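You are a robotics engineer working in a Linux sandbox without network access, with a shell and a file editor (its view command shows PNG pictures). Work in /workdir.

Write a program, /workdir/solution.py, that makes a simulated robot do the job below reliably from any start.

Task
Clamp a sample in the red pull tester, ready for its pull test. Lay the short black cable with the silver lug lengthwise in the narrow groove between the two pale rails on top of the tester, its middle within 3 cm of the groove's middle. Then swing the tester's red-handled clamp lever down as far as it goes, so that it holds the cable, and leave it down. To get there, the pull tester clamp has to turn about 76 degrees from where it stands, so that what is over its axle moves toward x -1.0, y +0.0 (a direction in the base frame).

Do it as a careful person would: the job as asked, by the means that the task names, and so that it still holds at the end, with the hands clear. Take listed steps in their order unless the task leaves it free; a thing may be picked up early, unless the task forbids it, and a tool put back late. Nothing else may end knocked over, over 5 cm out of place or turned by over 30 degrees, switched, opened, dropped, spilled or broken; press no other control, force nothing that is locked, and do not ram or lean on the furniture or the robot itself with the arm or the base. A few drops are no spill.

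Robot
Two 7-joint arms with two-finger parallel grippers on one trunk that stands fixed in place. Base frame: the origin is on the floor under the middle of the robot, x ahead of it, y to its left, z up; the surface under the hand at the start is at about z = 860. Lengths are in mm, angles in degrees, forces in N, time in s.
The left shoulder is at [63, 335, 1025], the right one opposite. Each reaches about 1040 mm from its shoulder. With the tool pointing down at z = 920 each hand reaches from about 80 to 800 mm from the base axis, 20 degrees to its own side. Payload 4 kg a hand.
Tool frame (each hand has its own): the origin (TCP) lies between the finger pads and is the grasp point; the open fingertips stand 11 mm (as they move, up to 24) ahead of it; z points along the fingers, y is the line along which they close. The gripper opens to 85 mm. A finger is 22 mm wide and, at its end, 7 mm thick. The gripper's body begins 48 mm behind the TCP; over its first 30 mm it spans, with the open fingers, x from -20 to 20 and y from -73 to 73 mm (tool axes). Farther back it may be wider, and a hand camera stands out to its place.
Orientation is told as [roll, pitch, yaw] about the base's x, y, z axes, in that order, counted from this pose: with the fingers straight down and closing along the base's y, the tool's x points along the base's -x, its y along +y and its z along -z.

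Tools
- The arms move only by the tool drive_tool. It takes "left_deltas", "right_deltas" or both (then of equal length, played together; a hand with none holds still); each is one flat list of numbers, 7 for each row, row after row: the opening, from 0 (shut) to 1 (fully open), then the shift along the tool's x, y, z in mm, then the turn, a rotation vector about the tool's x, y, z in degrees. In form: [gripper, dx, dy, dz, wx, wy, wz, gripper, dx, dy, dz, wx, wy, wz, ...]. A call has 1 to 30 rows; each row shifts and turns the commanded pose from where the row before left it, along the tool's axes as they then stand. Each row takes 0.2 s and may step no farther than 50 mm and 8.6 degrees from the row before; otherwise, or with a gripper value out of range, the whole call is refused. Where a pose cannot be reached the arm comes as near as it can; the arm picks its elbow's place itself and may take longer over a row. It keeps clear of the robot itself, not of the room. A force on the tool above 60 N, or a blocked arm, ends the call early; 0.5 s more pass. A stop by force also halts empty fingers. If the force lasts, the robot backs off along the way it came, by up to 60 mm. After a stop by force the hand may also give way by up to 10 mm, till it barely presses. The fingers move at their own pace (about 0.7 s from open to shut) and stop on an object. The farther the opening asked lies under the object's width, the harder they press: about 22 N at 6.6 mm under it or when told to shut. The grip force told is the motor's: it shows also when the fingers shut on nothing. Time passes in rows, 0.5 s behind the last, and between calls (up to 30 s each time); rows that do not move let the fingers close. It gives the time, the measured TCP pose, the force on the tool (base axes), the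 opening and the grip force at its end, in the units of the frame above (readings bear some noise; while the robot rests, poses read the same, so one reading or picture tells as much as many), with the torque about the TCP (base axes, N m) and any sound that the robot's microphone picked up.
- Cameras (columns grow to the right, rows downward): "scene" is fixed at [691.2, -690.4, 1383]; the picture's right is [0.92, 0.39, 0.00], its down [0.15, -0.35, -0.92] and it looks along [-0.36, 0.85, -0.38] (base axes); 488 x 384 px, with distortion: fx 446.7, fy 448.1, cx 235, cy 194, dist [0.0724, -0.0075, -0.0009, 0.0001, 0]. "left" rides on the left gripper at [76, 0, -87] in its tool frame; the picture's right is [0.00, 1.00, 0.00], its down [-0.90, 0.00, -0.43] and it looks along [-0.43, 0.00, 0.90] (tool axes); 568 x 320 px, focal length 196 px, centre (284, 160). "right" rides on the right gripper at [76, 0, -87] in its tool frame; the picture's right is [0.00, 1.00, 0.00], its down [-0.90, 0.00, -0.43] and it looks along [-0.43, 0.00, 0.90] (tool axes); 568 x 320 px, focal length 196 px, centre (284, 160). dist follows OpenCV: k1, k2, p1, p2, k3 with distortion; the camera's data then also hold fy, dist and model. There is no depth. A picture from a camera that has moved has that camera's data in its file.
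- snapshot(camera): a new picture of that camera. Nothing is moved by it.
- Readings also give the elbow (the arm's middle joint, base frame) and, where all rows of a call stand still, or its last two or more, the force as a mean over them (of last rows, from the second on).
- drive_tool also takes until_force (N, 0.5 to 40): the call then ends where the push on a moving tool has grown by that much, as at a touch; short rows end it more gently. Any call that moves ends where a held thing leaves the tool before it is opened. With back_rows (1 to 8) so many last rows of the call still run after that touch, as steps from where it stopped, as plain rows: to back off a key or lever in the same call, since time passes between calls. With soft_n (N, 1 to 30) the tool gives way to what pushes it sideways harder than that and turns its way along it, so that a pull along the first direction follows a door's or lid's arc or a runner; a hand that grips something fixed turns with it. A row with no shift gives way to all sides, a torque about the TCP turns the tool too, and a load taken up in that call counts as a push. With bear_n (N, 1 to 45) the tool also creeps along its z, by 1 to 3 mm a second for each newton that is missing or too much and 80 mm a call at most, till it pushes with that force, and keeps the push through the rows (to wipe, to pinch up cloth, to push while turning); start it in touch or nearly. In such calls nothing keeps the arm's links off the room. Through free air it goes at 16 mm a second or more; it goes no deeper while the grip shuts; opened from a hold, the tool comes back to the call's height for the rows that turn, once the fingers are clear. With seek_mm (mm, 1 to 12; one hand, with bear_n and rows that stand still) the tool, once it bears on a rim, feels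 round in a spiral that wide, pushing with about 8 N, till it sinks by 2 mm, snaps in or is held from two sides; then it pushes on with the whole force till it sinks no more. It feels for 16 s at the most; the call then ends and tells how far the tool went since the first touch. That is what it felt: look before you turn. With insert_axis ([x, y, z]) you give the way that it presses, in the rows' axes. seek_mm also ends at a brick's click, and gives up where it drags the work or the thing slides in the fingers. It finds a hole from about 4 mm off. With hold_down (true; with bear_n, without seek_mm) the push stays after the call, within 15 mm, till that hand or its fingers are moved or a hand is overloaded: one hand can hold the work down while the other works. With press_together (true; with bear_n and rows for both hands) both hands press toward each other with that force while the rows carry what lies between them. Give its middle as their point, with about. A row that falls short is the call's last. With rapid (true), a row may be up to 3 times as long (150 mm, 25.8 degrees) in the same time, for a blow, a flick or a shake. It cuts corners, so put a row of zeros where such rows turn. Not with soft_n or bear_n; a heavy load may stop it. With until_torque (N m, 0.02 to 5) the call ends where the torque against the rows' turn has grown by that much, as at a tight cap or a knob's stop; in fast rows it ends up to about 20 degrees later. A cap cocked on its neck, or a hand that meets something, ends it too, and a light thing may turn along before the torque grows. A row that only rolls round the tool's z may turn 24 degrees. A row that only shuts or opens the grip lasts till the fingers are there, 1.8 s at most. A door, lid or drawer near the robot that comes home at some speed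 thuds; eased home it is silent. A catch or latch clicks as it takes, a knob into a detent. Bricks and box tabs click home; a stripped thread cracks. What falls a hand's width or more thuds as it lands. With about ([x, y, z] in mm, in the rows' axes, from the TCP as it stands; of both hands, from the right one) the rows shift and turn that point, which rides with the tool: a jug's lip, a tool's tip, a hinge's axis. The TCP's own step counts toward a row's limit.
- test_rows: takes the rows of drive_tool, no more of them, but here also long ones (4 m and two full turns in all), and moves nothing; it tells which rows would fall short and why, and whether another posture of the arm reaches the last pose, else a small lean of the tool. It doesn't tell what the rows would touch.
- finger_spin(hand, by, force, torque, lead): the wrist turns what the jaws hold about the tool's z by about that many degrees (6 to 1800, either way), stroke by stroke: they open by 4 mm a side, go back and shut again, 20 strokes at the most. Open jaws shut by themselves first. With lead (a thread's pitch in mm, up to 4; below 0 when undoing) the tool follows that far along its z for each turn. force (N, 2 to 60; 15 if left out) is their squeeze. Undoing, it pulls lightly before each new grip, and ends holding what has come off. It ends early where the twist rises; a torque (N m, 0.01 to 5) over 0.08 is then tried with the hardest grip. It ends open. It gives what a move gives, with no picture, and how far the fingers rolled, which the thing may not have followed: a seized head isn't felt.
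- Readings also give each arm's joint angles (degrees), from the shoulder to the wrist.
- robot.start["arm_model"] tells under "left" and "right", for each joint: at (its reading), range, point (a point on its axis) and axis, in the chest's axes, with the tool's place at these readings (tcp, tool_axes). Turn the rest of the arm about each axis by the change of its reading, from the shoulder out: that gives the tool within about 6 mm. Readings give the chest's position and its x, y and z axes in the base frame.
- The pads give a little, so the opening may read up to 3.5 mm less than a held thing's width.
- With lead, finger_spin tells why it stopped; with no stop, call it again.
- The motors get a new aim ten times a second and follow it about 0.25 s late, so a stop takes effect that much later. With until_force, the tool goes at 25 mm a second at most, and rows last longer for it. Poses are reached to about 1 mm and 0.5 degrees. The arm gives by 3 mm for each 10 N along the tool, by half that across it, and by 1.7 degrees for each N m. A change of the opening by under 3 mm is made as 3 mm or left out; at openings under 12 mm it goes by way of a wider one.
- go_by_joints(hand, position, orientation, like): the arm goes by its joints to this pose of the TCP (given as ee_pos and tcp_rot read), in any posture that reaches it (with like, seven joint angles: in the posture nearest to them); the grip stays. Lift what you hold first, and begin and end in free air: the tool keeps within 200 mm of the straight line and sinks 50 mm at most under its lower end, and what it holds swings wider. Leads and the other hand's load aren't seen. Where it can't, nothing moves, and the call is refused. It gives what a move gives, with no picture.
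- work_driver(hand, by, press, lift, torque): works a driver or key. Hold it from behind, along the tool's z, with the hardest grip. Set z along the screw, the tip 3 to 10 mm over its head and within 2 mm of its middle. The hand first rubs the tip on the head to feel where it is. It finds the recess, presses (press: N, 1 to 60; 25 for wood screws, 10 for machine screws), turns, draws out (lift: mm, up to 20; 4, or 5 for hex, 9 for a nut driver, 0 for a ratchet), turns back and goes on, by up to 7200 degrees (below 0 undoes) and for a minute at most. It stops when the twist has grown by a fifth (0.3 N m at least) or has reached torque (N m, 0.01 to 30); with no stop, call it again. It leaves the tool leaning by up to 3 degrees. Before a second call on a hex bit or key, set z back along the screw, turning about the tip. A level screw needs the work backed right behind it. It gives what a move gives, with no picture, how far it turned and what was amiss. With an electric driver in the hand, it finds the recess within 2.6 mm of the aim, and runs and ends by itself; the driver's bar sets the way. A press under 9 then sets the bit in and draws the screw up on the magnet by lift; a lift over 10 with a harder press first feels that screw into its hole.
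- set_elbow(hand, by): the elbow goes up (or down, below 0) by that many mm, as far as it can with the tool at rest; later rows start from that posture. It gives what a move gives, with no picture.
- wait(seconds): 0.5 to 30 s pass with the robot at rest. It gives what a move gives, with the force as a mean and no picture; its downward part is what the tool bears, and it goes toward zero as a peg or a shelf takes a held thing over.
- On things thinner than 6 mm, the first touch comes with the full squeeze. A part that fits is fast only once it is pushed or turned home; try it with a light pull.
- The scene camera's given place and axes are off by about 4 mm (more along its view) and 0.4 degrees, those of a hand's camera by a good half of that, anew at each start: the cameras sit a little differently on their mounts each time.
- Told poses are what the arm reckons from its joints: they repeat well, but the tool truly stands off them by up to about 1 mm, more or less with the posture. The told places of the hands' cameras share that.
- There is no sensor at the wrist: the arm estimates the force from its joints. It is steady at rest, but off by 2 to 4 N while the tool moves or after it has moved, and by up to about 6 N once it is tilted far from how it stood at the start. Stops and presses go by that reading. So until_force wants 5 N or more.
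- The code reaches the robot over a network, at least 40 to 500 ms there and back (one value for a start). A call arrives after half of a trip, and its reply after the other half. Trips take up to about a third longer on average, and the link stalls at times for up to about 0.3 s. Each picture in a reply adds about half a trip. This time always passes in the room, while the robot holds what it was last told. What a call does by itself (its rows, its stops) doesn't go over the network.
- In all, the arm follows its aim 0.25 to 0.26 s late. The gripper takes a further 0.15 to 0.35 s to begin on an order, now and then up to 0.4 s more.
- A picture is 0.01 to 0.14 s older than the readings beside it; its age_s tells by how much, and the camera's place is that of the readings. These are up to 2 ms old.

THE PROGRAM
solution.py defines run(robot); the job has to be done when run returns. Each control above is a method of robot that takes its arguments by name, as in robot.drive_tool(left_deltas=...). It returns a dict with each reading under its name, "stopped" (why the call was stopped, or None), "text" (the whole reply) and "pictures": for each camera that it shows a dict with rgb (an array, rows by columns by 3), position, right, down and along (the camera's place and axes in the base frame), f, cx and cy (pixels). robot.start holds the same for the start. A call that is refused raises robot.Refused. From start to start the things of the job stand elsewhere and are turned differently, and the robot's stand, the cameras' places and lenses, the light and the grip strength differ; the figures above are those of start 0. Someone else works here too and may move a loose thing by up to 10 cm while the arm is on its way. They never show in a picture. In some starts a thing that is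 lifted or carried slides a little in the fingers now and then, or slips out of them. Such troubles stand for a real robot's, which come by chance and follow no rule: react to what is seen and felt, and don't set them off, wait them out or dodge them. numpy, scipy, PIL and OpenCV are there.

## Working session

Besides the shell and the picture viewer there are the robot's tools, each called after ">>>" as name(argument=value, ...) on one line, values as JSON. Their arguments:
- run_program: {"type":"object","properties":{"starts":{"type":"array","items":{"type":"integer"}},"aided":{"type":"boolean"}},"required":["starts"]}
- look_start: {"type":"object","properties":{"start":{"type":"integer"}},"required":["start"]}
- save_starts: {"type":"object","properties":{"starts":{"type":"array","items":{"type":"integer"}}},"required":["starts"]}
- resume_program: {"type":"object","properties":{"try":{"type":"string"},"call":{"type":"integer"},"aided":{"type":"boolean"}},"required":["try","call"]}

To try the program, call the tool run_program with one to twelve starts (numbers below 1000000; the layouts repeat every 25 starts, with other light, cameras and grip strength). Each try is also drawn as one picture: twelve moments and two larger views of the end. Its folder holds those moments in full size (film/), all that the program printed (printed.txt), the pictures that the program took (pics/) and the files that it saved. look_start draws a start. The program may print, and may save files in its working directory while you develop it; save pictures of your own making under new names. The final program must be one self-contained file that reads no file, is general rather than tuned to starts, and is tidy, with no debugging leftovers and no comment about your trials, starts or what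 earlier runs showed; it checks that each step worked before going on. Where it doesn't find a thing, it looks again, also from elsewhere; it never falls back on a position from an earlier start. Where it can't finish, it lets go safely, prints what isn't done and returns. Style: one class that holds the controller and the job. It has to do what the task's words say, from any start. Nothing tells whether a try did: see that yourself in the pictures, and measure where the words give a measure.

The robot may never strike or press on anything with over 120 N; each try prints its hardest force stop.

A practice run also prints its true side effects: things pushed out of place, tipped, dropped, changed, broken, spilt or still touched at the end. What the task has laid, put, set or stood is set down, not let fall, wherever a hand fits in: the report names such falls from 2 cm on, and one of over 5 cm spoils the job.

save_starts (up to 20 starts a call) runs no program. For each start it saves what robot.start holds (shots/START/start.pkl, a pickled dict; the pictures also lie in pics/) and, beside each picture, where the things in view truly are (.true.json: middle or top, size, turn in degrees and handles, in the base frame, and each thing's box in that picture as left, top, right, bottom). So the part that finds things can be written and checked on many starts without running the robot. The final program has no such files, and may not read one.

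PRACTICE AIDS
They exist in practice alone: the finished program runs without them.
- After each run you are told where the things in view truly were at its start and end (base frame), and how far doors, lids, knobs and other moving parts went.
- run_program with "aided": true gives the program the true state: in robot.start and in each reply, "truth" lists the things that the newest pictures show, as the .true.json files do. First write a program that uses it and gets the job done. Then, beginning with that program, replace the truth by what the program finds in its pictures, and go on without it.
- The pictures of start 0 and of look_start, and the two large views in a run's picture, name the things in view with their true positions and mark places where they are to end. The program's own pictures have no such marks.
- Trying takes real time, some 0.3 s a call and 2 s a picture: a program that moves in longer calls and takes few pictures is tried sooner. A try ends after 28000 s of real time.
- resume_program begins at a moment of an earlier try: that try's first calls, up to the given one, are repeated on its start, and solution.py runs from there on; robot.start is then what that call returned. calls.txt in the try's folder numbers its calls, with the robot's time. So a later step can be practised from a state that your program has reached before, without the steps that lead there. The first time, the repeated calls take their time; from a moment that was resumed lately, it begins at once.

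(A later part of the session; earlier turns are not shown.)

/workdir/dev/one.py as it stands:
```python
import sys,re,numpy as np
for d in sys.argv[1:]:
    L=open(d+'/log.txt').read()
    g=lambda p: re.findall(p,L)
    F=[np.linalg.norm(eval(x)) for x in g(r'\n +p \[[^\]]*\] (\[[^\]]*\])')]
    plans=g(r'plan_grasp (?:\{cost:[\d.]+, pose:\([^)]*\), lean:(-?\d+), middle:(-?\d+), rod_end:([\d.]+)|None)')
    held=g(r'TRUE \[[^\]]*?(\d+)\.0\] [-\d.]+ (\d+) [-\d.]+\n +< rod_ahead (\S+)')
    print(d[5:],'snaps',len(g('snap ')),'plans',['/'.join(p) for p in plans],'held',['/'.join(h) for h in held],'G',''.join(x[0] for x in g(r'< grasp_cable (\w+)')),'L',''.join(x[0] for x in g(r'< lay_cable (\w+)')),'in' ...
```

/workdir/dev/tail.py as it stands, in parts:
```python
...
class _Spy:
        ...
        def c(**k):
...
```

```bash
cd /workdir && ls runs | tail -10 && python3 dev/one.py runs/020_* 2>&1 | cut -c1-220 | head -80; cp main.py solution.py; cp main.py dev/main_v8.py; cmp main.py solution.py && grep -n "open(\|import " solution.py
```

```text
017_start107
019_start103
020_start103
020_start108
020_start109
020_start110
020_start111
020_start112
020_start113
020_start114
020_start103 snaps 11 plans ['0/10/45.50'] held [] G T L N in TT lev ['83.00', '-0.50'] F 11/22 mNone 0 drag 0 STOP [] [] [] True True
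020_start108 snaps 11 plans ['0/10/45.50'] held [] G T L N in TT lev ['81.50', '-1.50'] F 16/31 mNone 0 drag 0 STOP [] [] [] True True
020_start109 snaps 11 plans ['0/10/45.50'] held [] G T L N in TT lev ['79.00', '1.00'] F 19/34 mNone 0 drag 0 STOP [] [] [] True True
020_start110 snaps 14 plans ['-18/10/45.50', '0/10/45.50'] held [] G T L N in TT lev ['82.00', '1.00'] F 14/28 mNone 0 drag 1 STOP [] [] [] True True
020_start111 snaps 11 plans ['0/10/45.50'] held [] G T L N in TT lev ['76.00', '-2.00'] F 17/26 mNone 0 drag 0 STOP [] [] [] True True
020_start112 snaps 11 plans ['0/10/45.50'] held [] G T L N in TT lev ['83.00', '0.50'] F 14/32 mNone 0 drag 0 STOP [] [] [] True True
020_start113 snaps 11 plans ['0/10/45.50'] held [] G T L N in TT lev ['82.50', '1.50'] F 14/28 mNone 0 drag 0 STOP [] [] [] True True
020_start114 snaps 11 plans ['0/10/45.50'] held [] G T L N in TT lev ['84.50', '-1.00'] F 21/34 mNone 0 drag 0 STOP [] [] [] True True
8:import itertools
10:import cv2
11:import numpy as np
12:from scipy.spatial import cKDTree
13:from scipy.spatial.transform import Rotation
```

>>> run_program(starts=[115,116,117,118,119,120,121,122,123,124])

```text
start 115: the program ran to its end; ended at 98 s after 58 calls; force stops 0; side effects: none; picture: runs/021_start115/film.png
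truly, at the start (base frame, mm): crimped cable tail middle [290.0, -64.0, 865.0], turned 90.0 degrees; pull tester groove top [600.0, -10.0, 940.0], turned -90.0 degrees; pull tester clamp middle [634.0, 40.0, 1037.0], turned to 80.0 degrees (shut 0.0, open 80.0); bag of cable ties middle [431.0, 150.0, 866.0]; pull tester wheel middle [608.0, -206.0, 990.0], turned to 0.0 degrees (shut 0.0, open 360.0); pull tester zero button middle [524.0, -60.0, 912.0], slid to -0.0 (shut 0.0, open 4.0); stripped cable tail middle [415.0, -330.0, 868.0], turned -90.0 degrees; stripped cable tail middle [440.0, -330.0, 868.0], turned -90.0 degrees; hot air dial middle [489.0, 375.0, 891.0], turned to 0.0 degrees (shut 0.0, open 120.0); stripped tail tray middle [440.0, -330.0, 872.0], turned -180.0 degrees; stripped cable tail middle [465.0, -330.0, 868.0], turned -90.0 degrees; length of yellow wire middle [398.0, 402.0, 862.0]; sleeved cable tail middle [379.0, 416.0, 865.0], turned -94.0 degrees
truly, at the end (base frame, mm): crimped cable tail middle [602.0, -9.0, 946.0], turned 91.0 degrees; pull tester groove top [600.0, -10.0, 940.0], turned -90.0 degrees; pull tester clamp middle [567.0, 40.0, 961.0], turned to 2.8 degrees (shut 0.0, open 80.0); pull tester zero button middle [524.0, -60.0, 912.0], slid to -0.0 (shut 0.0, open 4.0); pull tester wheel middle [608.0, -206.0, 990.0], turned to 0.0 degrees (shut 0.0, open 360.0); bag of cable ties middle [431.0, 150.0, 866.0]; sleeved cable tail middle [379.0, 416.0, 865.0], turned -94.0 degrees; length of yellow wire middle [398.0, 402.0, 862.0]; stripped cable tail middle [440.0, -330.0, 868.0], turned -90.0 degrees; stripped cable tail middle [415.0, -330.0, 868.0], turned -90.0 degrees; stripped cable tail middle [465.0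, -330.0, 868.0], turned -90.0 degrees; hot air dial middle [489.0, 375.0, 891.0], turned to 0.0 degrees (shut 0.0, open 120.0); stripped tail tray middle [440.0, -330.0, 872.0], turned -180.0 degrees; wiring bench first drawer middle [481.0, 0.0, 735.0], slid to 0.0 (shut 0.0, open 360.0)
truly, parts that move: pull tester clamp turns from 0 (shut) to 80 (open) degrees: 80 at the start, 2.8 to 80 on the way, 2.8 at the end; pull tester wheel turns from 0 (shut) to 360 (open) degrees: 0 at the start, 0 to 0 on the way, 0 at the end; pull tester zero button slides from 0 (shut) to 4 (open) mm: -0 at the start, -0 to -0 on the way, -0 at the end; hot air dial turns from 0 (shut) to 120 (open) degrees: 0 at the start, 0 to 0 on the way, 0 at the end; wiring bench first drawer slides from 0 (shut) to 360 (open) mm: 0 at the start, 0 to 0 on the way, 0 at the end
Done: the cable lies in the groove and the clamp lever is down.

start 116: the program ran to its end; ended at 90 s after 56 calls; force stops 0; side effects: none; picture: runs/021_start116/film.png
truly, at the start (base frame, mm): crimped cable tail middle [433.0, -171.0, 865.0], turned 90.0 degrees; pull tester groove top [650.0, -60.0, 940.0], turned -90.0 degrees; pull tester clamp middle [684.0, -10.0, 1037.0], turned to 80.0 degrees (shut 0.0, open 80.0); bag of cable ties middle [481.0, 99.0, 866.0]; pull tester zero button middle [574.0, -110.0, 912.0], slid to -0.0 (shut 0.0, open 4.0); pull tester wheel middle [658.0, -256.0, 990.0], turned to 0.0 degrees (shut 0.0, open 360.0); stripped cable tail middle [465.0, -380.0, 868.0], turned -90.0 degrees; hot air dial middle [540.0, 325.0, 891.0], turned to 0.0 degrees (shut 0.0, open 120.0); stripped cable tail middle [490.0, -380.0, 868.0], turned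 -90.0 degrees; stripped tail tray middle [490.0, -380.0, 872.0], turned -180.0 degrees; stripped cable tail middle [515.0, -380.0, 868.0], turned -90.0 degrees; length of yellow wire middle [448.0, 352.0, 862.0]; sleeved cable tail middle [429.0, 366.0, 865.0], turned -94.0 degrees
truly, at the end (base frame, mm): crimped cable tail middle [651.0, -62.0, 945.0], turned 89.0 degrees; pull tester groove top [650.0, -60.0, 940.0], turned -90.0 degrees; pull tester clamp middle [617.0, -10.0, 957.0], turned to -0.0 degrees (shut 0.0, open 80.0); pull tester zero button middle [574.0, -110.0, 912.0], slid to -0.0 (shut 0.0, open 4.0); pull tester wheel middle [658.0, -256.0, 990.0], turned to 0.0 degrees (shut 0.0, open 360.0); bag of cable ties middle [481.0, 99.0, 866.0]; stripped cable tail middle [490.0, -380.0, 868.0], turned -90.0 degrees; stripped cable tail middle [465.0, -380.0, 868.0], turned -90.0 degrees; stripped cable tail middle [515.0, -380.0, 868.0], turned -90.0 degrees; sleeved cable tail middle [429.0, 366.0, 865.0], turned -94.0 degrees; stripped tail tray middle [490.0, -380.0, 872.0], turned -180.0 degrees; wiring bench first drawer middle [531.0, -50.0, 735.0], slid to 0.0 (shut 0.0, open 360.0); length of yellow wire middle [448.0, 352.0, 862.0]
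truly, parts that move: pull tester clamp turns from 0 (shut) to 80 (open) degrees: 80 at the start, -0 to 80 on the way, -0 at the end; pull tester zero button slides from 0 (shut) to 4 (open) mm: -0 at the start, -0 to -0 on the way, -0 at the end; pull tester wheel turns from 0 (shut) to 360 (open) degrees: 0 at the start, 0 to 0 on the way, 0 at the end; hot air dial turns from 0 (shut) to 120 (open) degrees: 0 at the start, 0 to 0 on the way, 0 at the end; wiring bench first drawer slides from 0 (shut) to 360 (open) mm: 0 at the start, 0 to 0 on the way, 0 at the end
Done: the cable lies in the groove and the clamp lever is down.

start 117: the program ran to its end; ended at 83 s after 57 calls; force stops 0; side effects: none; picture: runs/021_start117/film.png
truly, at the start (base frame, mm): crimped cable tail middle [487.0, -110.0, 865.0], turned 90.0 degrees; pull tester groove top [650.0, -60.0, 940.0], turned -90.0 degrees; pull tester clamp middle [684.0, -10.0, 1037.0], turned to 80.0 degrees (shut 0.0, open 80.0); pull tester zero button middle [574.0, -110.0, 912.0], slid to -0.0 (shut 0.0, open 4.0); bag of cable ties middle [481.0, 99.0, 866.0]; pull tester wheel middle [658.0, -256.0, 990.0], turned to 0.0 degrees (shut 0.0, open 360.0); stripped cable tail middle [465.0, -380.0, 868.0], turned -90.0 degrees; stripped cable tail middle [490.0, -380.0, 868.0], turned -90.0 degrees; stripped tail tray middle [490.0, -380.0, 872.0], turned -180.0 degrees; stripped cable tail middle [515.0, -380.0, 868.0], turned -90.0 degrees; hot air dial middle [540.0, 325.0, 891.0], turned to 0.0 degrees (shut 0.0, open 120.0); length of yellow wire middle [448.0, 352.0, 862.0]
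truly, at the end (base frame, mm): crimped cable tail middle [653.0, -60.0, 945.0], turned 91.0 degrees; pull tester groove top [650.0, -60.0, 940.0], turned -90.0 degrees; pull tester clamp middle [617.0, -10.0, 957.0], turned to -0.0 degrees (shut 0.0, open 80.0); pull tester zero button middle [574.0, -110.0, 912.0], slid to -0.0 (shut 0.0, open 4.0); pull tester wheel middle [658.0, -256.0, 990.0], turned to 0.0 degrees (shut 0.0, open 360.0); bag of cable ties middle [481.0, 99.0, 866.0]; stripped cable tail middle [490.0, -380.0, 868.0], turned -90.0 degrees; stripped cable tail middle [465.0, -380.0, 868.0], turned -90.0 degrees; stripped cable tail middle [515.0, -380.0, 868.0], turned -90.0 degrees; sleeved cable tail middle [429.0, 366.0, 865.0], turned -94.0 degrees; stripped tail tray middle [490.0, -380.0, 872.0], turned -180.0 degrees; wiring bench first drawer middle [531.0, -50.0, 735.0], slid to 0.0 (shut 0.0, open 360.0); length of yellow wire middle [448.0, 352.0, 862.0]
truly, parts that move: pull tester clamp turns from 0 (shut) to 80 (open) degrees: 80 at the start, -0 to 80 on the way, -0 at the end; pull tester zero button slides from 0 (shut) to 4 (open) mm: -0 at the start, -0 to -0 on the way, -0 at the end; pull tester wheel turns from 0 (shut) to 360 (open) degrees: 0 at the start, 0 to 0 on the way, 0 at the end; hot air dial turns from 0 (shut) to 120 (open) degrees: 0 at the start, 0 to 0 on the way, 0 at the end; wiring bench first drawer slides from 0 (shut) to 360 (open) mm: 0 at the start, 0 to 0 on the way, 0 at the end
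Done: the cable lies in the groove and the clamp lever is down.

start 118: the program ran to its end; ended at 116 s after 75 calls; force stops 0; side effects: none; picture: runs/021_start118/film.png
truly, at the start (base frame, mm): crimped cable tail middle [360.0, -91.0, 865.0], turned 90.0 degrees; pull tester groove top [600.0, -10.0, 940.0], turned -90.0 degrees; pull tester clamp middle [634.0, 40.0, 1037.0], turned to 80.0 degrees (shut 0.0, open 80.0); pull tester wheel middle [608.0, -206.0, 990.0], turned to 0.0 degrees (shut 0.0, open 360.0); pull tester zero button middle [524.0, -60.0, 912.0], slid to -0.0 (shut 0.0, open 4.0); bag of cable ties middle [431.0, 149.0, 866.0]; stripped cable tail middle [415.0, -330.0, 868.0], turned -90.0 degrees; stripped cable tail middle [440.0, -330.0, 868.0], turned -90.0 degrees; stripped tail tray middle [440.0, -330.0, 872.0], turned -180.0 degrees; stripped cable tail middle [465.0, -330.0, 868.0], turned -90.0 degrees; hot air dial middle [490.0, 375.0, 891.0], turned to -0.0 degrees (shut 0.0, open 120.0); length of yellow wire middle [398.0, 402.0, 862.0]
truly, at the end (base frame, mm): crimped cable tail middle [598.0, -11.0, 945.0], turned 90.0 degrees; pull tester groove top [600.0, -10.0, 940.0], turned -90.0 degrees; pull tester clamp middle [567.0, 40.0, 957.0], turned to -0.0 degrees (shut 0.0, open 80.0); pull tester zero button middle [524.0, -60.0, 912.0], slid to -0.0 (shut 0.0, open 4.0); pull tester wheel middle [608.0, -206.0, 990.0], turned to 0.0 degrees (shut 0.0, open 360.0); bag of cable ties middle [431.0, 149.0, 866.0]; sleeved cable tail middle [379.0, 416.0, 865.0], turned -94.0 degrees; length of yellow wire middle [398.0, 402.0, 862.0]; stripped cable tail middle [440.0, -330.0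, 868.0], turned -90.0 degrees; stripped cable tail middle [415.0, -330.0, 868.0], turned -90.0 degrees; stripped cable tail middle [465.0, -330.0, 868.0], turned -90.0 degrees; hot air dial middle [490.0, 375.0, 891.0], turned to -0.0 degrees (shut 0.0, open 120.0); stripped tail tray middle [440.0, -330.0, 872.0], turned -180.0 degrees; wiring bench first drawer middle [481.0, 0.0, 735.0], slid to 0.0 (shut 0.0, open 360.0)
truly, parts that move: pull tester clamp turns from 0 (shut) to 80 (open) degrees: 80 at the start, -0 to 80 on the way, -0 at the end; pull tester wheel turns from 0 (shut) to 360 (open) degrees: 0 at the start, 0 to 0 on the way, 0 at the end; pull tester zero button slides from 0 (shut) to 4 (open) mm: -0 at the start, -0 to -0 on the way, -0 at the end; hot air dial turns from 0 (shut) to 120 (open) degrees: -0 at the start, -0 to -0 on the way, -0 at the end; wiring bench first drawer slides from 0 (shut) to 360 (open) mm: 0 at the start, 0 to 0 on the way, 0 at the end
Done: the cable lies in the groove and the clamp lever is down.

start 119: the program ran to its end; ended at 94 s after 61 calls; force stops 0; side effects: none; picture: runs/021_start119/film.png
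truly, at the start (base frame, mm): crimped cable tail middle [412.0, -320.0, 865.0], turned 90.0 degrees; pull tester groove top [650.0, -60.0, 940.0], turned -90.0 degrees; pull tester clamp middle [684.0, -10.0, 1037.0], turned to 80.0 degrees (shut 0.0, open 80.0); bag of cable ties middle [481.0, 99.0, 866.0]; pull tester zero button middle [574.0, -110.0, 912.0], slid to -0.0 (shut 0.0, open 4.0); pull tester wheel middle [658.0, -256.0, 990.0], turned to 0.0 degrees (shut 0.0, open 360.0); stripped cable tail middle [465.0, -380.0, 868.0], turned -90.0 degrees; hot air dial middle [540.0, 325.0, 891.0], turned to -0.0 degrees (shut 0.0, open 120.0); stripped cable tail middle [490.0, -380.0, 868.0], turned -90.0 degrees; stripped tail tray middle [490.0, -380.0, 872.0], turned -180.0 degrees; length of yellow wire middle [448.0, 352.0, 862.0]; stripped cable tail middle [515.0, -380.0, 868.0], turned -90.0 degrees; sleeved cable tail middle [429.0, 366.0, 865.0], turned -94.0 degrees
truly, at the end (base frame, mm): crimped cable tail middle [651.0, -62.0, 945.0], turned 90.0 degrees; pull tester groove top [650.0, -60.0, 940.0], turned -90.0 degrees; pull tester clamp middle [617.0, -10.0, 957.0], turned to -0.0 degrees (shut 0.0, open 80.0); pull tester zero button middle [574.0, -110.0, 912.0], slid to -0.0 (shut 0.0, open 4.0); pull tester wheel middle [658.0, -256.0, 990.0], turned to 0.0 degrees (shut 0.0, open 360.0); bag of cable ties middle [481.0, 99.0, 866.0]; stripped cable tail middle [490.0, -380.0, 868.0], turned -90.0 degrees; stripped cable tail middle [465.0, -380.0, 868.0], turned -90.0 degrees; stripped cable tail middle [515.0, -380.0, 868.0], turned -90.0 degrees; sleeved cable tail middle [429.0, 366.0, 865.0], turned -94.0 degrees; stripped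 tail tray middle [490.0, -380.0, 872.0], turned 180.0 degrees; wiring bench first drawer middle [531.0, -50.0, 735.0], slid to 0.0 (shut 0.0, open 360.0); length of yellow wire middle [448.0, 352.0, 862.0]
truly, parts that move: pull tester clamp turns from 0 (shut) to 80 (open) degrees: 80 at the start, -0 to 80 on the way, -0 at the end; pull tester zero button slides from 0 (shut) to 4 (open) mm: -0 at the start, -0 to -0 on the way, -0 at the end; pull tester wheel turns from 0 (shut) to 360 (open) degrees: 0 at the start, 0 to 0 on the way, 0 at the end; hot air dial turns from 0 (shut) to 120 (open) degrees: -0 at the start, -0 to -0 on the way, -0 at the end; wiring bench first drawer slides from 0 (shut) to 360 (open) mm: 0 at the start, 0 to 0 on the way, 0 at the end; crimp press guard slides from 0 (shut) to 80 (open) mm: 80 at the start, 80 to 80 on the way, 80 at the end; crimp press ram slides from 0 (shut) to 44 (open) mm: -0 at the start, -0 to -0 on the way, -0 at the end
Done: the cable lies in the groove and the clamp lever is down.

start 120: the program ran to its end; ended at 94 s after 57 calls; force stops 0; side effects: none; picture: runs/021_start120/film.png
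truly, at the start (base frame, mm): crimped cable tail middle [380.0, 101.0, 865.0], turned 90.0 degrees; pull tester groove top [650.0, -60.0, 940.0], turned -90.0 degrees; pull tester clamp middle [684.0, -10.0, 1037.0], turned to 80.0 degrees (shut 0.0, open 80.0); pull tester zero button middle [574.0, -110.0, 912.0], slid to -0.0 (shut 0.0, open 4.0); bag of cable ties middle [481.0, 99.0, 866.0]; pull tester wheel middle [658.0, -256.0, 990.0], turned to 0.0 degrees (shut 0.0, open 360.0); hot air dial middle [540.0, 325.0, 891.0], turned to -0.0 degrees (shut 0.0, open 120.0); length of yellow wire middle [448.0, 352.0, 862.0]; sleeved cable tail middle [429.0, 366.0, 865.0], turned -94.0 degrees; stripped cable tail middle [465.0, -380.0, 868.0], turned -90.0 degrees; stripped cable tail middle [490.0, -380.0, 868.0], turned -90.0 degrees; stripped tail tray middle [490.0, -380.0, 872.0], turned -180.0 degrees
truly, at the end (base frame, mm): crimped cable tail middle [649.0, -60.0, 945.0], turned 89.0 degrees; pull tester groove top [650.0, -60.0, 940.0], turned -90.0 degrees; pull tester clamp middle [617.0, -10.0, 957.0], turned to -0.0 degrees (shut 0.0, open 80.0); pull tester zero button middle [574.0, -110.0, 912.0], slid to -0.0 (shut 0.0, open 4.0); pull tester wheel middle [658.0, -256.0, 990.0], turned to 0.0 degrees (shut 0.0, open 360.0); bag of cable ties middle [481.0, 99.0, 866.0]; stripped cable tail middle [490.0, -380.0, 868.0], turned -90.0 degrees; stripped cable tail middle [465.0, -380.0, 868.0], turned -90.0 degrees; stripped cable tail middle [515.0, -380.0, 868.0], turned -90.0 degrees; sleeved cable tail middle [429.0, 366.0, 865.0], turned -94.0 degrees; stripped tail tray middle [490.0, -380.0, 872.0], turned -180.0 degrees; wiring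 bench first drawer middle [531.0, -50.0, 735.0], slid to 0.0 (shut 0.0, open 360.0); length of yellow wire middle [448.0, 352.0, 862.0]
truly, parts that move: pull tester clamp turns from 0 (shut) to 80 (open) degrees: 80 at the start, -0 to 80 on the way, -0 at the end; pull tester zero button slides from 0 (shut) to 4 (open) mm: -0 at the start, -0 to -0 on the way, -0 at the end; pull tester wheel turns from 0 (shut) to 360 (open) degrees: 0 at the start, 0 to 0 on the way, 0 at the end; hot air dial turns from 0 (shut) to 120 (open) degrees: -0 at the start, -0 to -0 on the way, -0 at the end; wiring bench first drawer slides from 0 (shut) to 360 (open) mm: 0 at the start, 0 to 0 on the way, 0 at the end
Done: the cable lies in the groove and the clamp lever is down.

start 121: the program ran to its end; ended at 83 s after 57 calls; force stops 0; side effects: none; picture: runs/021_start121/film.png
truly, at the start (base frame, mm): crimped cable tail middle [344.0, -54.0, 865.0], turned 90.0 degrees; pull tester groove top [650.0, -60.0, 940.0], turned -90.0 degrees; pull tester clamp middle [684.0, -10.0, 1037.0], turned to 80.0 degrees (shut 0.0, open 80.0); bag of cable ties middle [481.0, 99.0, 866.0]; pull tester zero button middle [574.0, -110.0, 912.0], slid to -0.0 (shut 0.0, open 4.0); pull tester wheel middle [658.0, -256.0, 990.0], turned to 0.0 degrees (shut 0.0, open 360.0); hot air dial middle [540.0, 325.0, 891.0], turned to 0.0 degrees (shut 0.0, open 120.0); length of yellow wire middle [448.0, 352.0, 862.0]; sleeved cable tail middle [429.0, 366.0, 865.0], turned -94.0 degrees; stripped cable tail middle [465.0, -380.0, 868.0], turned -90.0 degrees; stripped cable tail middle [490.0, -380.0, 868.0], turned -90.0 degrees; stripped tail tray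 middle [490.0, -380.0, 872.0], turned -180.0 degrees; stripped cable tail middle [515.0, -380.0, 868.0], turned -90.0 degrees
truly, at the end (base frame, mm): crimped cable tail middle [651.0, -59.0, 945.0], turned 90.0 degrees; pull tester groove top [650.0, -60.0, 940.0], turned -90.0 degrees; pull tester clamp middle [617.0, -10.0, 957.0], turned to -0.0 degrees (shut 0.0, open 80.0); pull tester zero button middle [574.0, -110.0, 912.0], slid to -0.0 (shut 0.0, open 4.0); pull tester wheel middle [658.0, -256.0, 990.0], turned to 0.0 degrees (shut 0.0, open 360.0); bag of cable ties middle [481.0, 99.0, 866.0]; stripped cable tail middle [490.0, -380.0, 868.0], turned -90.0 degrees; stripped cable tail middle [465.0, -380.0, 868.0], turned -90.0 degrees; stripped cable tail middle [515.0, -380.0, 868.0], turned -90.0 degrees; stripped tail tray middle [490.0, -380.0, 872.0], turned -180.0 degrees; sleeved cable tail middle [429.0, 366.0, 865.0], turned -94.0 degrees; wiring bench first drawer middle [531.0, -50.0, 735.0], slid to 0.0 (shut 0.0, open 360.0); length of yellow wire middle [448.0, 352.0, 862.0]
truly, parts that move: pull tester clamp turns from 0 (shut) to 80 (open) degrees: 80 at the start, -0 to 80 on the way, -0 at the end; pull tester zero button slides from 0 (shut) to 4 (open) mm: -0 at the start, -0 to -0 on the way, -0 at the end; pull tester wheel turns from 0 (shut) to 360 (open) degrees: 0 at the start, 0 to 0 on the way, 0 at the end; hot air dial turns from 0 (shut) to 120 (open) degrees: 0 at the start, 0 to 0 on the way, 0 at the end; wiring bench first drawer slides from 0 (shut) to 360 (open) mm: 0 at the start, 0 to 0 on the way, 0 at the end
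Done: the cable lies in the groove and the clamp lever is down.

start 122: the program ran to its end; ended at 96 s after 57 calls; force stops 0; side effects: none; picture: runs/021_start122/film.png
truly, at the start (base frame, mm): crimped cable tail middle [376.0, -16.0, 865.0], turned 90.0 degrees; pull tester groove top [650.0, -10.0, 940.0], turned -90.0 degrees; pull tester clamp middle [684.0, 40.0, 1037.0], turned to 80.0 degrees (shut 0.0, open 80.0); pull tester zero button middle [574.0, -60.0, 912.0], slid to -0.0 (shut 0.0, open 4.0); pull tester wheel middle [658.0, -206.0, 990.0], turned to 0.0 degrees (shut 0.0, open 360.0); bag of cable ties middle [481.0, 149.0, 866.0]; stripped cable tail middle [465.0, -330.0, 868.0], turned -90.0 degrees; stripped cable tail middle [490.0, -330.0, 868.0], turned -90.0 degrees; stripped tail tray middle [490.0, -330.0, 872.0], turned -180.0 degrees; stripped cable tail middle [515.0, -330.0, 868.0], turned -90.0 degrees; hot air dial middle [540.0, 375.0, 891.0], turned to 0.0 degrees (shut 0.0, open 120.0); length of yellow wire middle [448.0, 402.0, 862.0]; sleeved cable tail middle [429.0, 416.0, 865.0], turned -94.0 degrees
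truly, at the end (base frame, mm): crimped cable tail middle [652.0, -11.0, 945.0], turned 91.0 degrees; pull tester groove top [650.0, -10.0, 940.0], turned -90.0 degrees; pull tester clamp middle [617.0, 40.0, 957.0], turned to -0.0 degrees (shut 0.0, open 80.0); pull tester zero button middle [574.0, -60.0, 912.0], slid to -0.0 (shut 0.0, open 4.0); pull tester wheel middle [658.0, -206.0, 990.0], turned to 0.0 degrees (shut 0.0, open 360.0); bag of cable ties middle [481.0, 149.0, 866.0]; sleeved cable tail middle [429.0, 416.0, 865.0], turned -94.0 degrees; stripped cable tail middle [490.0, -330.0, 868.0], turned -90.0 degrees; stripped cable tail middle [465.0, -330.0, 868.0], turned -90.0 degrees; stripped cable tail middle [515.0, -330.0, 868.0], turned -90.0 degrees; stripped tail tray middle [490.0, -330.0, 872.0], turned -180.0 degrees; length of yellow wire middle [448.0, 402.0, 862.0]; wiring bench first drawer middle [531.0, 0.0, 735.0], slid to 0.0 (shut 0.0, open 360.0); hot air dial middle [540.0, 375.0, 891.0], turned to 0.0 degrees (shut 0.0, open 120.0)
truly, parts that move: pull tester clamp turns from 0 (shut) to 80 (open) degrees: 80 at the start, -0 to 80 on the way, -0 at the end; pull tester zero button slides from 0 (shut) to 4 (open) mm: -0 at the start, -0 to -0 on the way, -0 at the end; pull tester wheel turns from 0 (shut) to 360 (open) degrees: 0 at the start, 0 to 0 on the way, 0 at the end; hot air dial turns from 0 (shut) to 120 (open) degrees: 0 at the start, 0 to 0 on the way, 0 at the end; wiring bench first drawer slides from 0 (shut) to 360 (open) mm: 0 at the start, 0 to 0 on the way, 0 at the end
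Done: the cable lies in the groove and the clamp lever is down.

start 123: the program ran to its end; ended at 95 s after 59 calls; force stops 0; side effects: none; picture: runs/021_start123/film.png
truly, at the start (base frame, mm): crimped cable tail middle [400.0, -186.0, 865.0], turned 90.0 degrees; pull tester groove top [650.0, -60.0, 940.0], turned -90.0 degrees; pull tester clamp middle [684.0, -10.0, 1037.0], turned to 80.0 degrees (shut 0.0, open 80.0); bag of cable ties middle [481.0, 99.0, 866.0]; pull tester zero button middle [574.0, -110.0, 912.0], slid to -0.0 (shut 0.0, open 4.0); pull tester wheel middle [658.0, -256.0, 990.0], turned to 0.0 degrees (shut 0.0, open 360.0); hot air dial middle [540.0, 325.0, 891.0], turned to -0.0 degrees (shut 0.0, open 120.0); length of yellow wire middle [448.0, 352.0, 862.0]; stripped cable tail middle [465.0, -380.0, 868.0], turned -90.0 degrees; sleeved cable tail middle [429.0, 366.0, 865.0], turned -94.0 degrees; stripped cable tail middle [490.0, -380.0, 868.0], turned -90.0 degrees; stripped tail tray middle [490.0, -380.0, 872.0], turned -180.0 degrees; stripped cable tail middle [515.0, -380.0, 868.0], turned -90.0 degrees
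truly, at the end (base frame, mm): crimped cable tail middle [651.0, -59.0, 945.0], turned 90.0 degrees; pull tester groove top [650.0, -60.0, 940.0], turned -90.0 degrees; pull tester clamp middle [617.0, -10.0, 957.0], turned to -0.0 degrees (shut 0.0, open 80.0); pull tester zero button middle [574.0, -110.0, 912.0], slid to -0.0 (shut 0.0, open 4.0); pull tester wheel middle [658.0, -256.0, 990.0], turned to 0.0 degrees (shut 0.0, open 360.0); bag of cable ties middle [481.0, 99.0, 866.0]; stripped cable tail middle [490.0, -380.0, 868.0], turned -90.0 degrees; stripped cable tail middle [465.0, -380.0, 868.0], turned -90.0 degrees; sleeved cable tail middle [429.0, 366.0, 865.0], turned -94.0 degrees; stripped cable tail middle [515.0, -380.0, 868.0], turned -90.0 degrees; stripped tail tray middle [490.0, -380.0, 872.0], turned -180.0 degrees; wiring bench first drawer middle [531.0, -50.0, 735.0], slid to 0.0 (shut 0.0, open 360.0); length of yellow wire middle [448.0, 352.0, 862.0]
truly, parts that move: pull tester clamp turns from 0 (shut) to 80 (open) degrees: 80 at the start, -0 to 80 on the way, -0 at the end; pull tester zero button slides from 0 (shut) to 4 (open) mm: -0 at the start, -0 to -0 on the way, -0 at the end; pull tester wheel turns from 0 (shut) to 360 (open) degrees: 0 at the start, 0 to 0 on the way, 0 at the end; hot air dial turns from 0 (shut) to 120 (open) degrees: -0 at the start, -0 to -0 on the way, -0 at the end; wiring bench first drawer slides from 0 (shut) to 360 (open) mm: 0 at the start, 0 to 0 on the way, 0 at the end
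Done: the cable lies in the groove and the clamp lever is down.

start 124: the program ran to its end; ended at 84 s after 57 calls; force stops 0; side effects: none; picture: runs/021_start124/film.png
truly, at the start (base frame, mm): crimped cable tail middle [332.0, 134.0, 865.0], turned 90.0 degrees; pull tester groove top [600.0, 40.0, 940.0], turned -90.0 degrees; pull tester clamp middle [634.0, 90.0, 1037.0], turned to 80.0 degrees (shut 0.0, open 80.0); pull tester wheel middle [608.0, -156.0, 990.0], turned to 0.0 degrees (shut 0.0, open 360.0); pull tester zero button middle [524.0, -10.0, 912.0], slid to -0.0 (shut 0.0, open 4.0); bag of cable ties middle [431.0, 199.0, 866.0]; stripped cable tail middle [415.0, -280.0, 868.0], turned -90.0 degrees; stripped cable tail middle [440.0, -280.0, 868.0], turned -90.0 degrees; stripped tail tray middle [440.0, -280.0, 872.0], turned -180.0 degrees; stripped cable tail middle [465.0, -280.0, 868.0], turned -90.0 degrees; hot air dial middle [490.0, 425.0, 891.0], turned to 0.0 degrees (shut 0.0, open 120.0); length of yellow wire middle [398.0, 452.0, 862.0]; sleeved cable tail middle [379.0, 466.0, 865.0], turned -94.0 degrees
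truly, at the end (base frame, mm): crimped cable tail middle [600.0, 39.0, 945.0], turned 91.0 degrees; pull tester groove top [600.0, 40.0, 940.0], turned -90.0 degrees; pull tester clamp middle [567.0, 90.0, 957.0], turned to -0.0 degrees (shut 0.0, open 80.0); pull tester zero button middle [524.0, -10.0, 912.0], slid to -0.0 (shut 0.0, open 4.0); pull tester wheel middle [608.0, -156.0, 990.0], turned to 0.0 degrees (shut 0.0, open 360.0); bag of cable ties middle [431.0, 199.0, 866.0]; sleeved cable tail middle [379.0, 466.0, 865.0], turned -94.0 degrees; length of yellow wire middle [398.0, 452.0, 862.0]; hot air dial middle [490.0, 425.0, 891.0], turned to 0.0 degrees (shut 0.0, open 120.0); stripped cable tail middle [440.0, -280.0, 868.0], turned -90.0 degrees; stripped cable tail middle [415.0, -280.0, 868.0], turned -90.0 degrees; stripped cable tail middle [465.0, -280.0, 868.0], turned -90.0 degrees; stripped tail tray middle [440.0, -280.0, 872.0], turned -180.0 degrees; wiring bench first drawer middle [481.0, 50.0, 735.0], slid to 0.0 (shut 0.0, open 360.0)
truly, parts that move: pull tester clamp turns from 0 (shut) to 80 (open) degrees: 80 at the start, -0 to 80 on the way, -0 at the end; pull tester wheel turns from 0 (shut) to 360 (open) degrees: 0 at the start, 0 to 0 on the way, 0 at the end; pull tester zero button slides from 0 (shut) to 4 (open) mm: -0 at the start, -0 to -0 on the way, -0 at the end; hot air dial turns from 0 (shut) to 120 (open) degrees: 0 at the start, 0 to 0 on the way, 0 at the end; wiring bench first drawer slides from 0 (shut) to 360 (open) mm: 0 at the start, 0 to 0 on the way, 0 at the end
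Done: the cable lies in the groove and the clamp lever is down.
```

View /workdir/runs/021_start115/film.png

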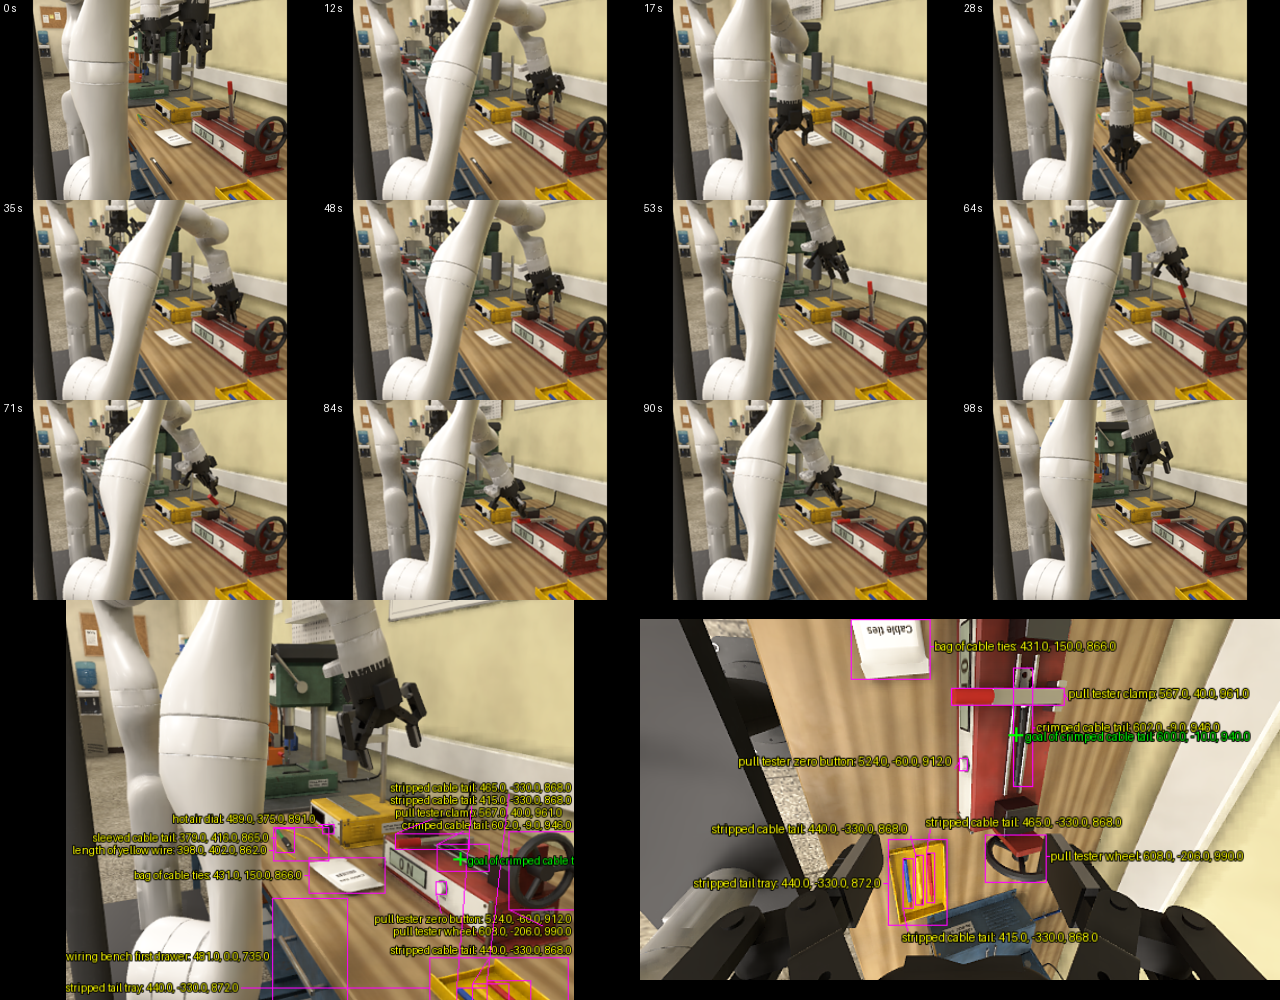

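View /workdir/runs/021_start118/film.png

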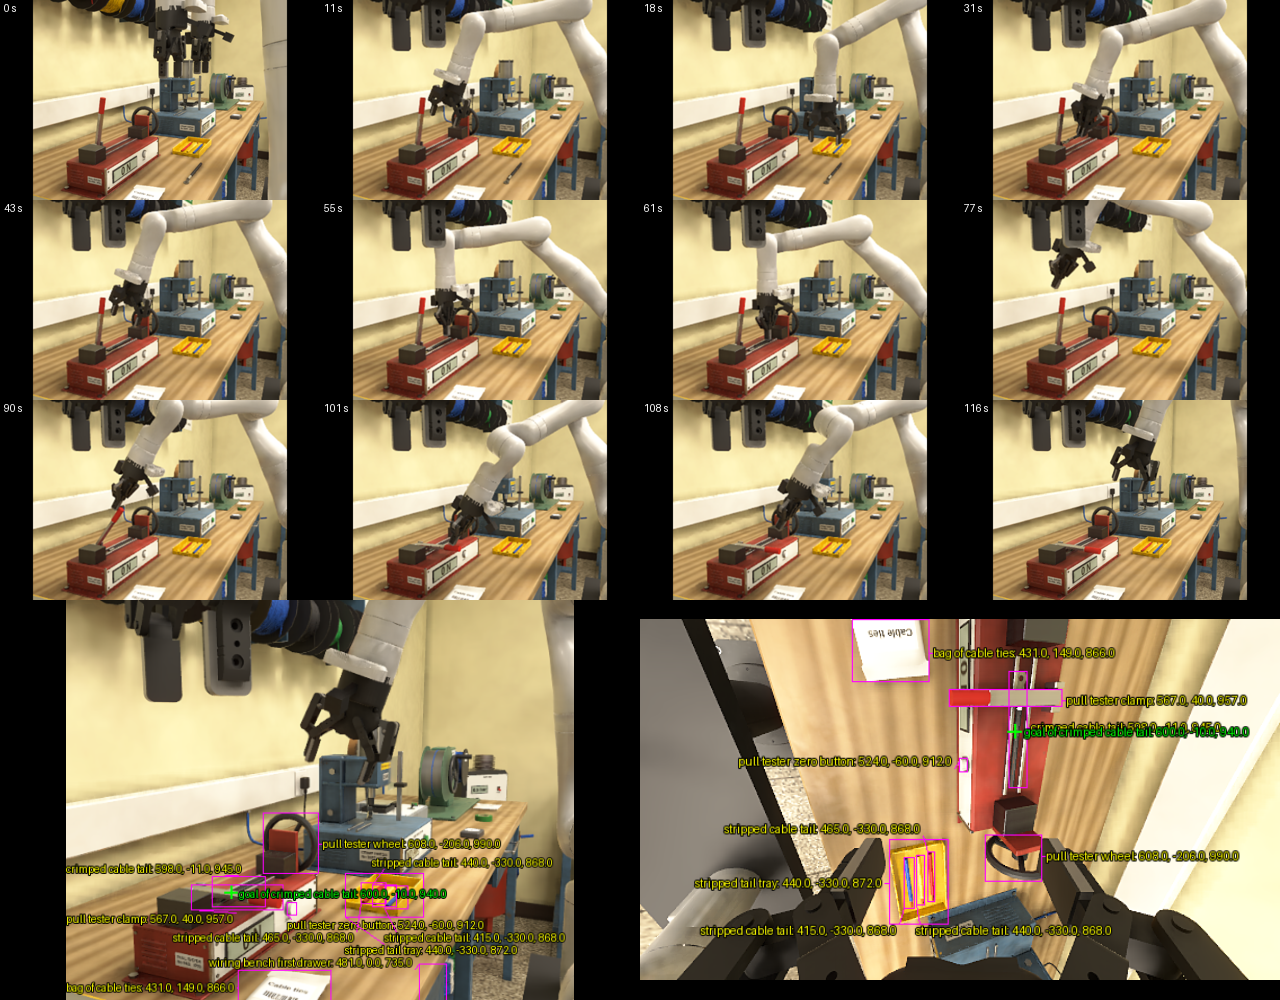

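```bash
cd /workdir && ls runs/021_start115 runs/021_start115/pics runs/021_start118/pics; cut -c1-150 runs/021_start118/calls.txt; echo; cut -c1-150 runs/021_start115/calls.txt
```

```text
runs/021_start115:
calls.txt
film
film.png
pics
printed.txt
solution.py

runs/021_start115/pics:
000_left.json
000_left.png
000_right.json
000_right.png
000_scene.json
000_scene.png
005_right.json
005_right.png
007_right.json
007_right.png
010_right.json
010_right.png
013_right.json
013_right.png
015_right.json
015_right.png
017_right.json
017_right.png
027_right.json
027_right.png
038_right.json
038_right.png
040_right.json
040_right.png
070_right.json
070_right.png
073_right.json
073_right.png

runs/021_start118/pics:
000_left.json
000_left.png
000_right.json
000_right.png
000_scene.json
000_scene.png
005_right.json
005_right.png
007_right.json
007_right.png
010_right.json
010_right.png
012_right.json
012_right.png
015_right.json
015_right.png
017_right.json
017_right.png
026_right.json
026_right.png
037_right.json
037_right.png
039_right.json
039_right.png
041_right.json
041_right.png
044_right.json
044_right.png
057_right.json
057_right.png
059_right.json
059_right.png
089_right.json
089_right.png
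091_right.json
091_right.png
1 2.8 s drive_tool
2 4.0 s go_by_joints
3 5.9 s drive_tool
4 6.1 s snapshot
5 9.6 s drive_tool
6 9.8 s snapshot
7 11.4 s drive_tool
8 11.6 s snapshot
9 16.0 s drive_tool
10 16.2 s snapshot
11 17.6 s drive_tool
12 17.8 s snapshot
13 20.0 s drive_tool
14 20.2 s snapshot
15 21.8 s drive_tool
16 24.1 s drive_tool
17 25.4 s drive_tool
18 26.7 s drive_tool
19 29.0 s drive_tool
20 30.9 s drive_tool
21 31.1 s snapshot
22 32.5 s drive_tool
23 33.6 s drive_tool
24 34.7 s drive_tool
25 37.0 s drive_tool
26 37.9 s drive_tool
27 39.4 s drive_tool
28 41.1 s drive_tool
29 42.7 s drive_tool
30 42.9 s snapshot
31 45.2 s drive_tool
32 45.4 s snapshot
33 46.8 s drive_tool
34 47.1 s snapshot
35 48.4 s drive_tool
36 48.6 s snapshot
37 53.3 s drive_tool
38 54.8 s drive_tool
39 55.9 s drive_tool
40 57.0 s drive_tool
41 59.5 s drive_tool
42 60.8 s drive_tool
43 62.7 s drive_tool
44 64.6 s drive_tool
45 68.8 s drive_tool
46 69.0 s snapshot
47 73.2 s drive_tool
48 73.4 s snapshot
49 77.0 s drive_tool
50 78.9 s drive_tool
51 80.0 s drive_tool
52 81.7 s drive_tool
53 83.4 s drive_tool
54 85.0 s drive_tool
55 86.7 s drive_tool
56 88.2 s drive_tool
57 89.7 s drive_tool
58 91.2 s drive_tool
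59 92.6 s drive_tool
60 94.1 s drive_tool
61 95.6 s drive_tool
62 97.0 s drive_tool
63 98.5 s drive_tool
64 100.0 s drive_tool
65 101.3 s drive_tool
66 102.3 s drive_tool
67 103.5 s drive_tool
68 104.5 s drive_tool
69 105.6 s drive_tool
70 108.1 s drive_tool
71 109.6 s drive_tool
72 109.8 s snapshot
73 113.3 s drive_tool
74 113.5 s snapshot
75 115.5 s drive_tool

1 2.5 s drive_tool
2 3.9 s go_by_joints
3 5.7 s drive_tool
4 6.1 s snapshot
5 9.6 s drive_tool
6 9.9 s snapshot
7 11.8 s drive_tool
8 12.3 s snapshot
9 17.4 s drive_tool
10 17.8 s snapshot
11 19.5 s drive_tool
12 19.8 s snapshot
13 22.2 s drive_tool
14 22.6 s snapshot
15 24.5 s drive_tool
16 26.7 s drive_tool
17 28.4 s drive_tool
18 29.9 s drive_tool
19 32.8 s drive_tool
20 34.9 s drive_tool
21 35.2 s snapshot
22 36.9 s drive_tool
23 38.1 s drive_tool
24 39.4 s drive_tool
25 41.7 s drive_tool
26 42.8 s drive_tool
27 44.2 s drive_tool
28 45.8 s drive_tool
29 47.6 s drive_tool
30 47.9 s snapshot
31 52.5 s drive_tool
32 52.8 s snapshot
33 55.3 s drive_tool
34 57.4 s drive_tool
35 59.3 s drive_tool
36 61.1 s drive_tool
37 62.8 s drive_tool
38 64.5 s drive_tool
39 66.1 s drive_tool
40 67.8 s drive_tool
41 69.5 s drive_tool
42 71.1 s drive_tool
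43 72.8 s drive_tool
44 74.4 s drive_tool
45 76.0 s drive_tool
46 77.7 s drive_tool
47 79.3 s drive_tool
48 80.9 s drive_tool
49 82.6 s drive_tool
50 84.1 s drive_tool
51 85.4 s drive_tool
52 86.7 s drive_tool
53 89.5 s drive_tool
54 91.2 s drive_tool
55 91.6 s snapshot
56 95.3 s drive_tool
57 95.7 s snapshot
58 98.0 s drive_tool
```

```bash
cd /workdir && python3 - <<'E'
import cv2, numpy as np
def crop(p, box, s=4):
    im=cv2.imread(p); x0,y0,x1,y1=box
    o=cv2.resize(im[y0:y1,x0:x1],None,fx=s,fy=s,interpolation=cv2.INTER_CUBIC)
    cv2.putText(o,p.split('start')[1][:3]+' '+p.split('/')[-1][:3],(5,20),0,0.7,(0,255,0),2)
    return o
b=(234,0,334,280)
ims=[crop(f'runs/021_start115/pics/{n}_right.png',b,3) for n in ('027','038','073')]+[crop(f'runs/021_start118/pics/{n}_right.png',b,3) for n in ('026','037','057')]
cv2.imwrite('/tmp/c.png',np.hstack(ims))
E
```

```text
(no output)
```

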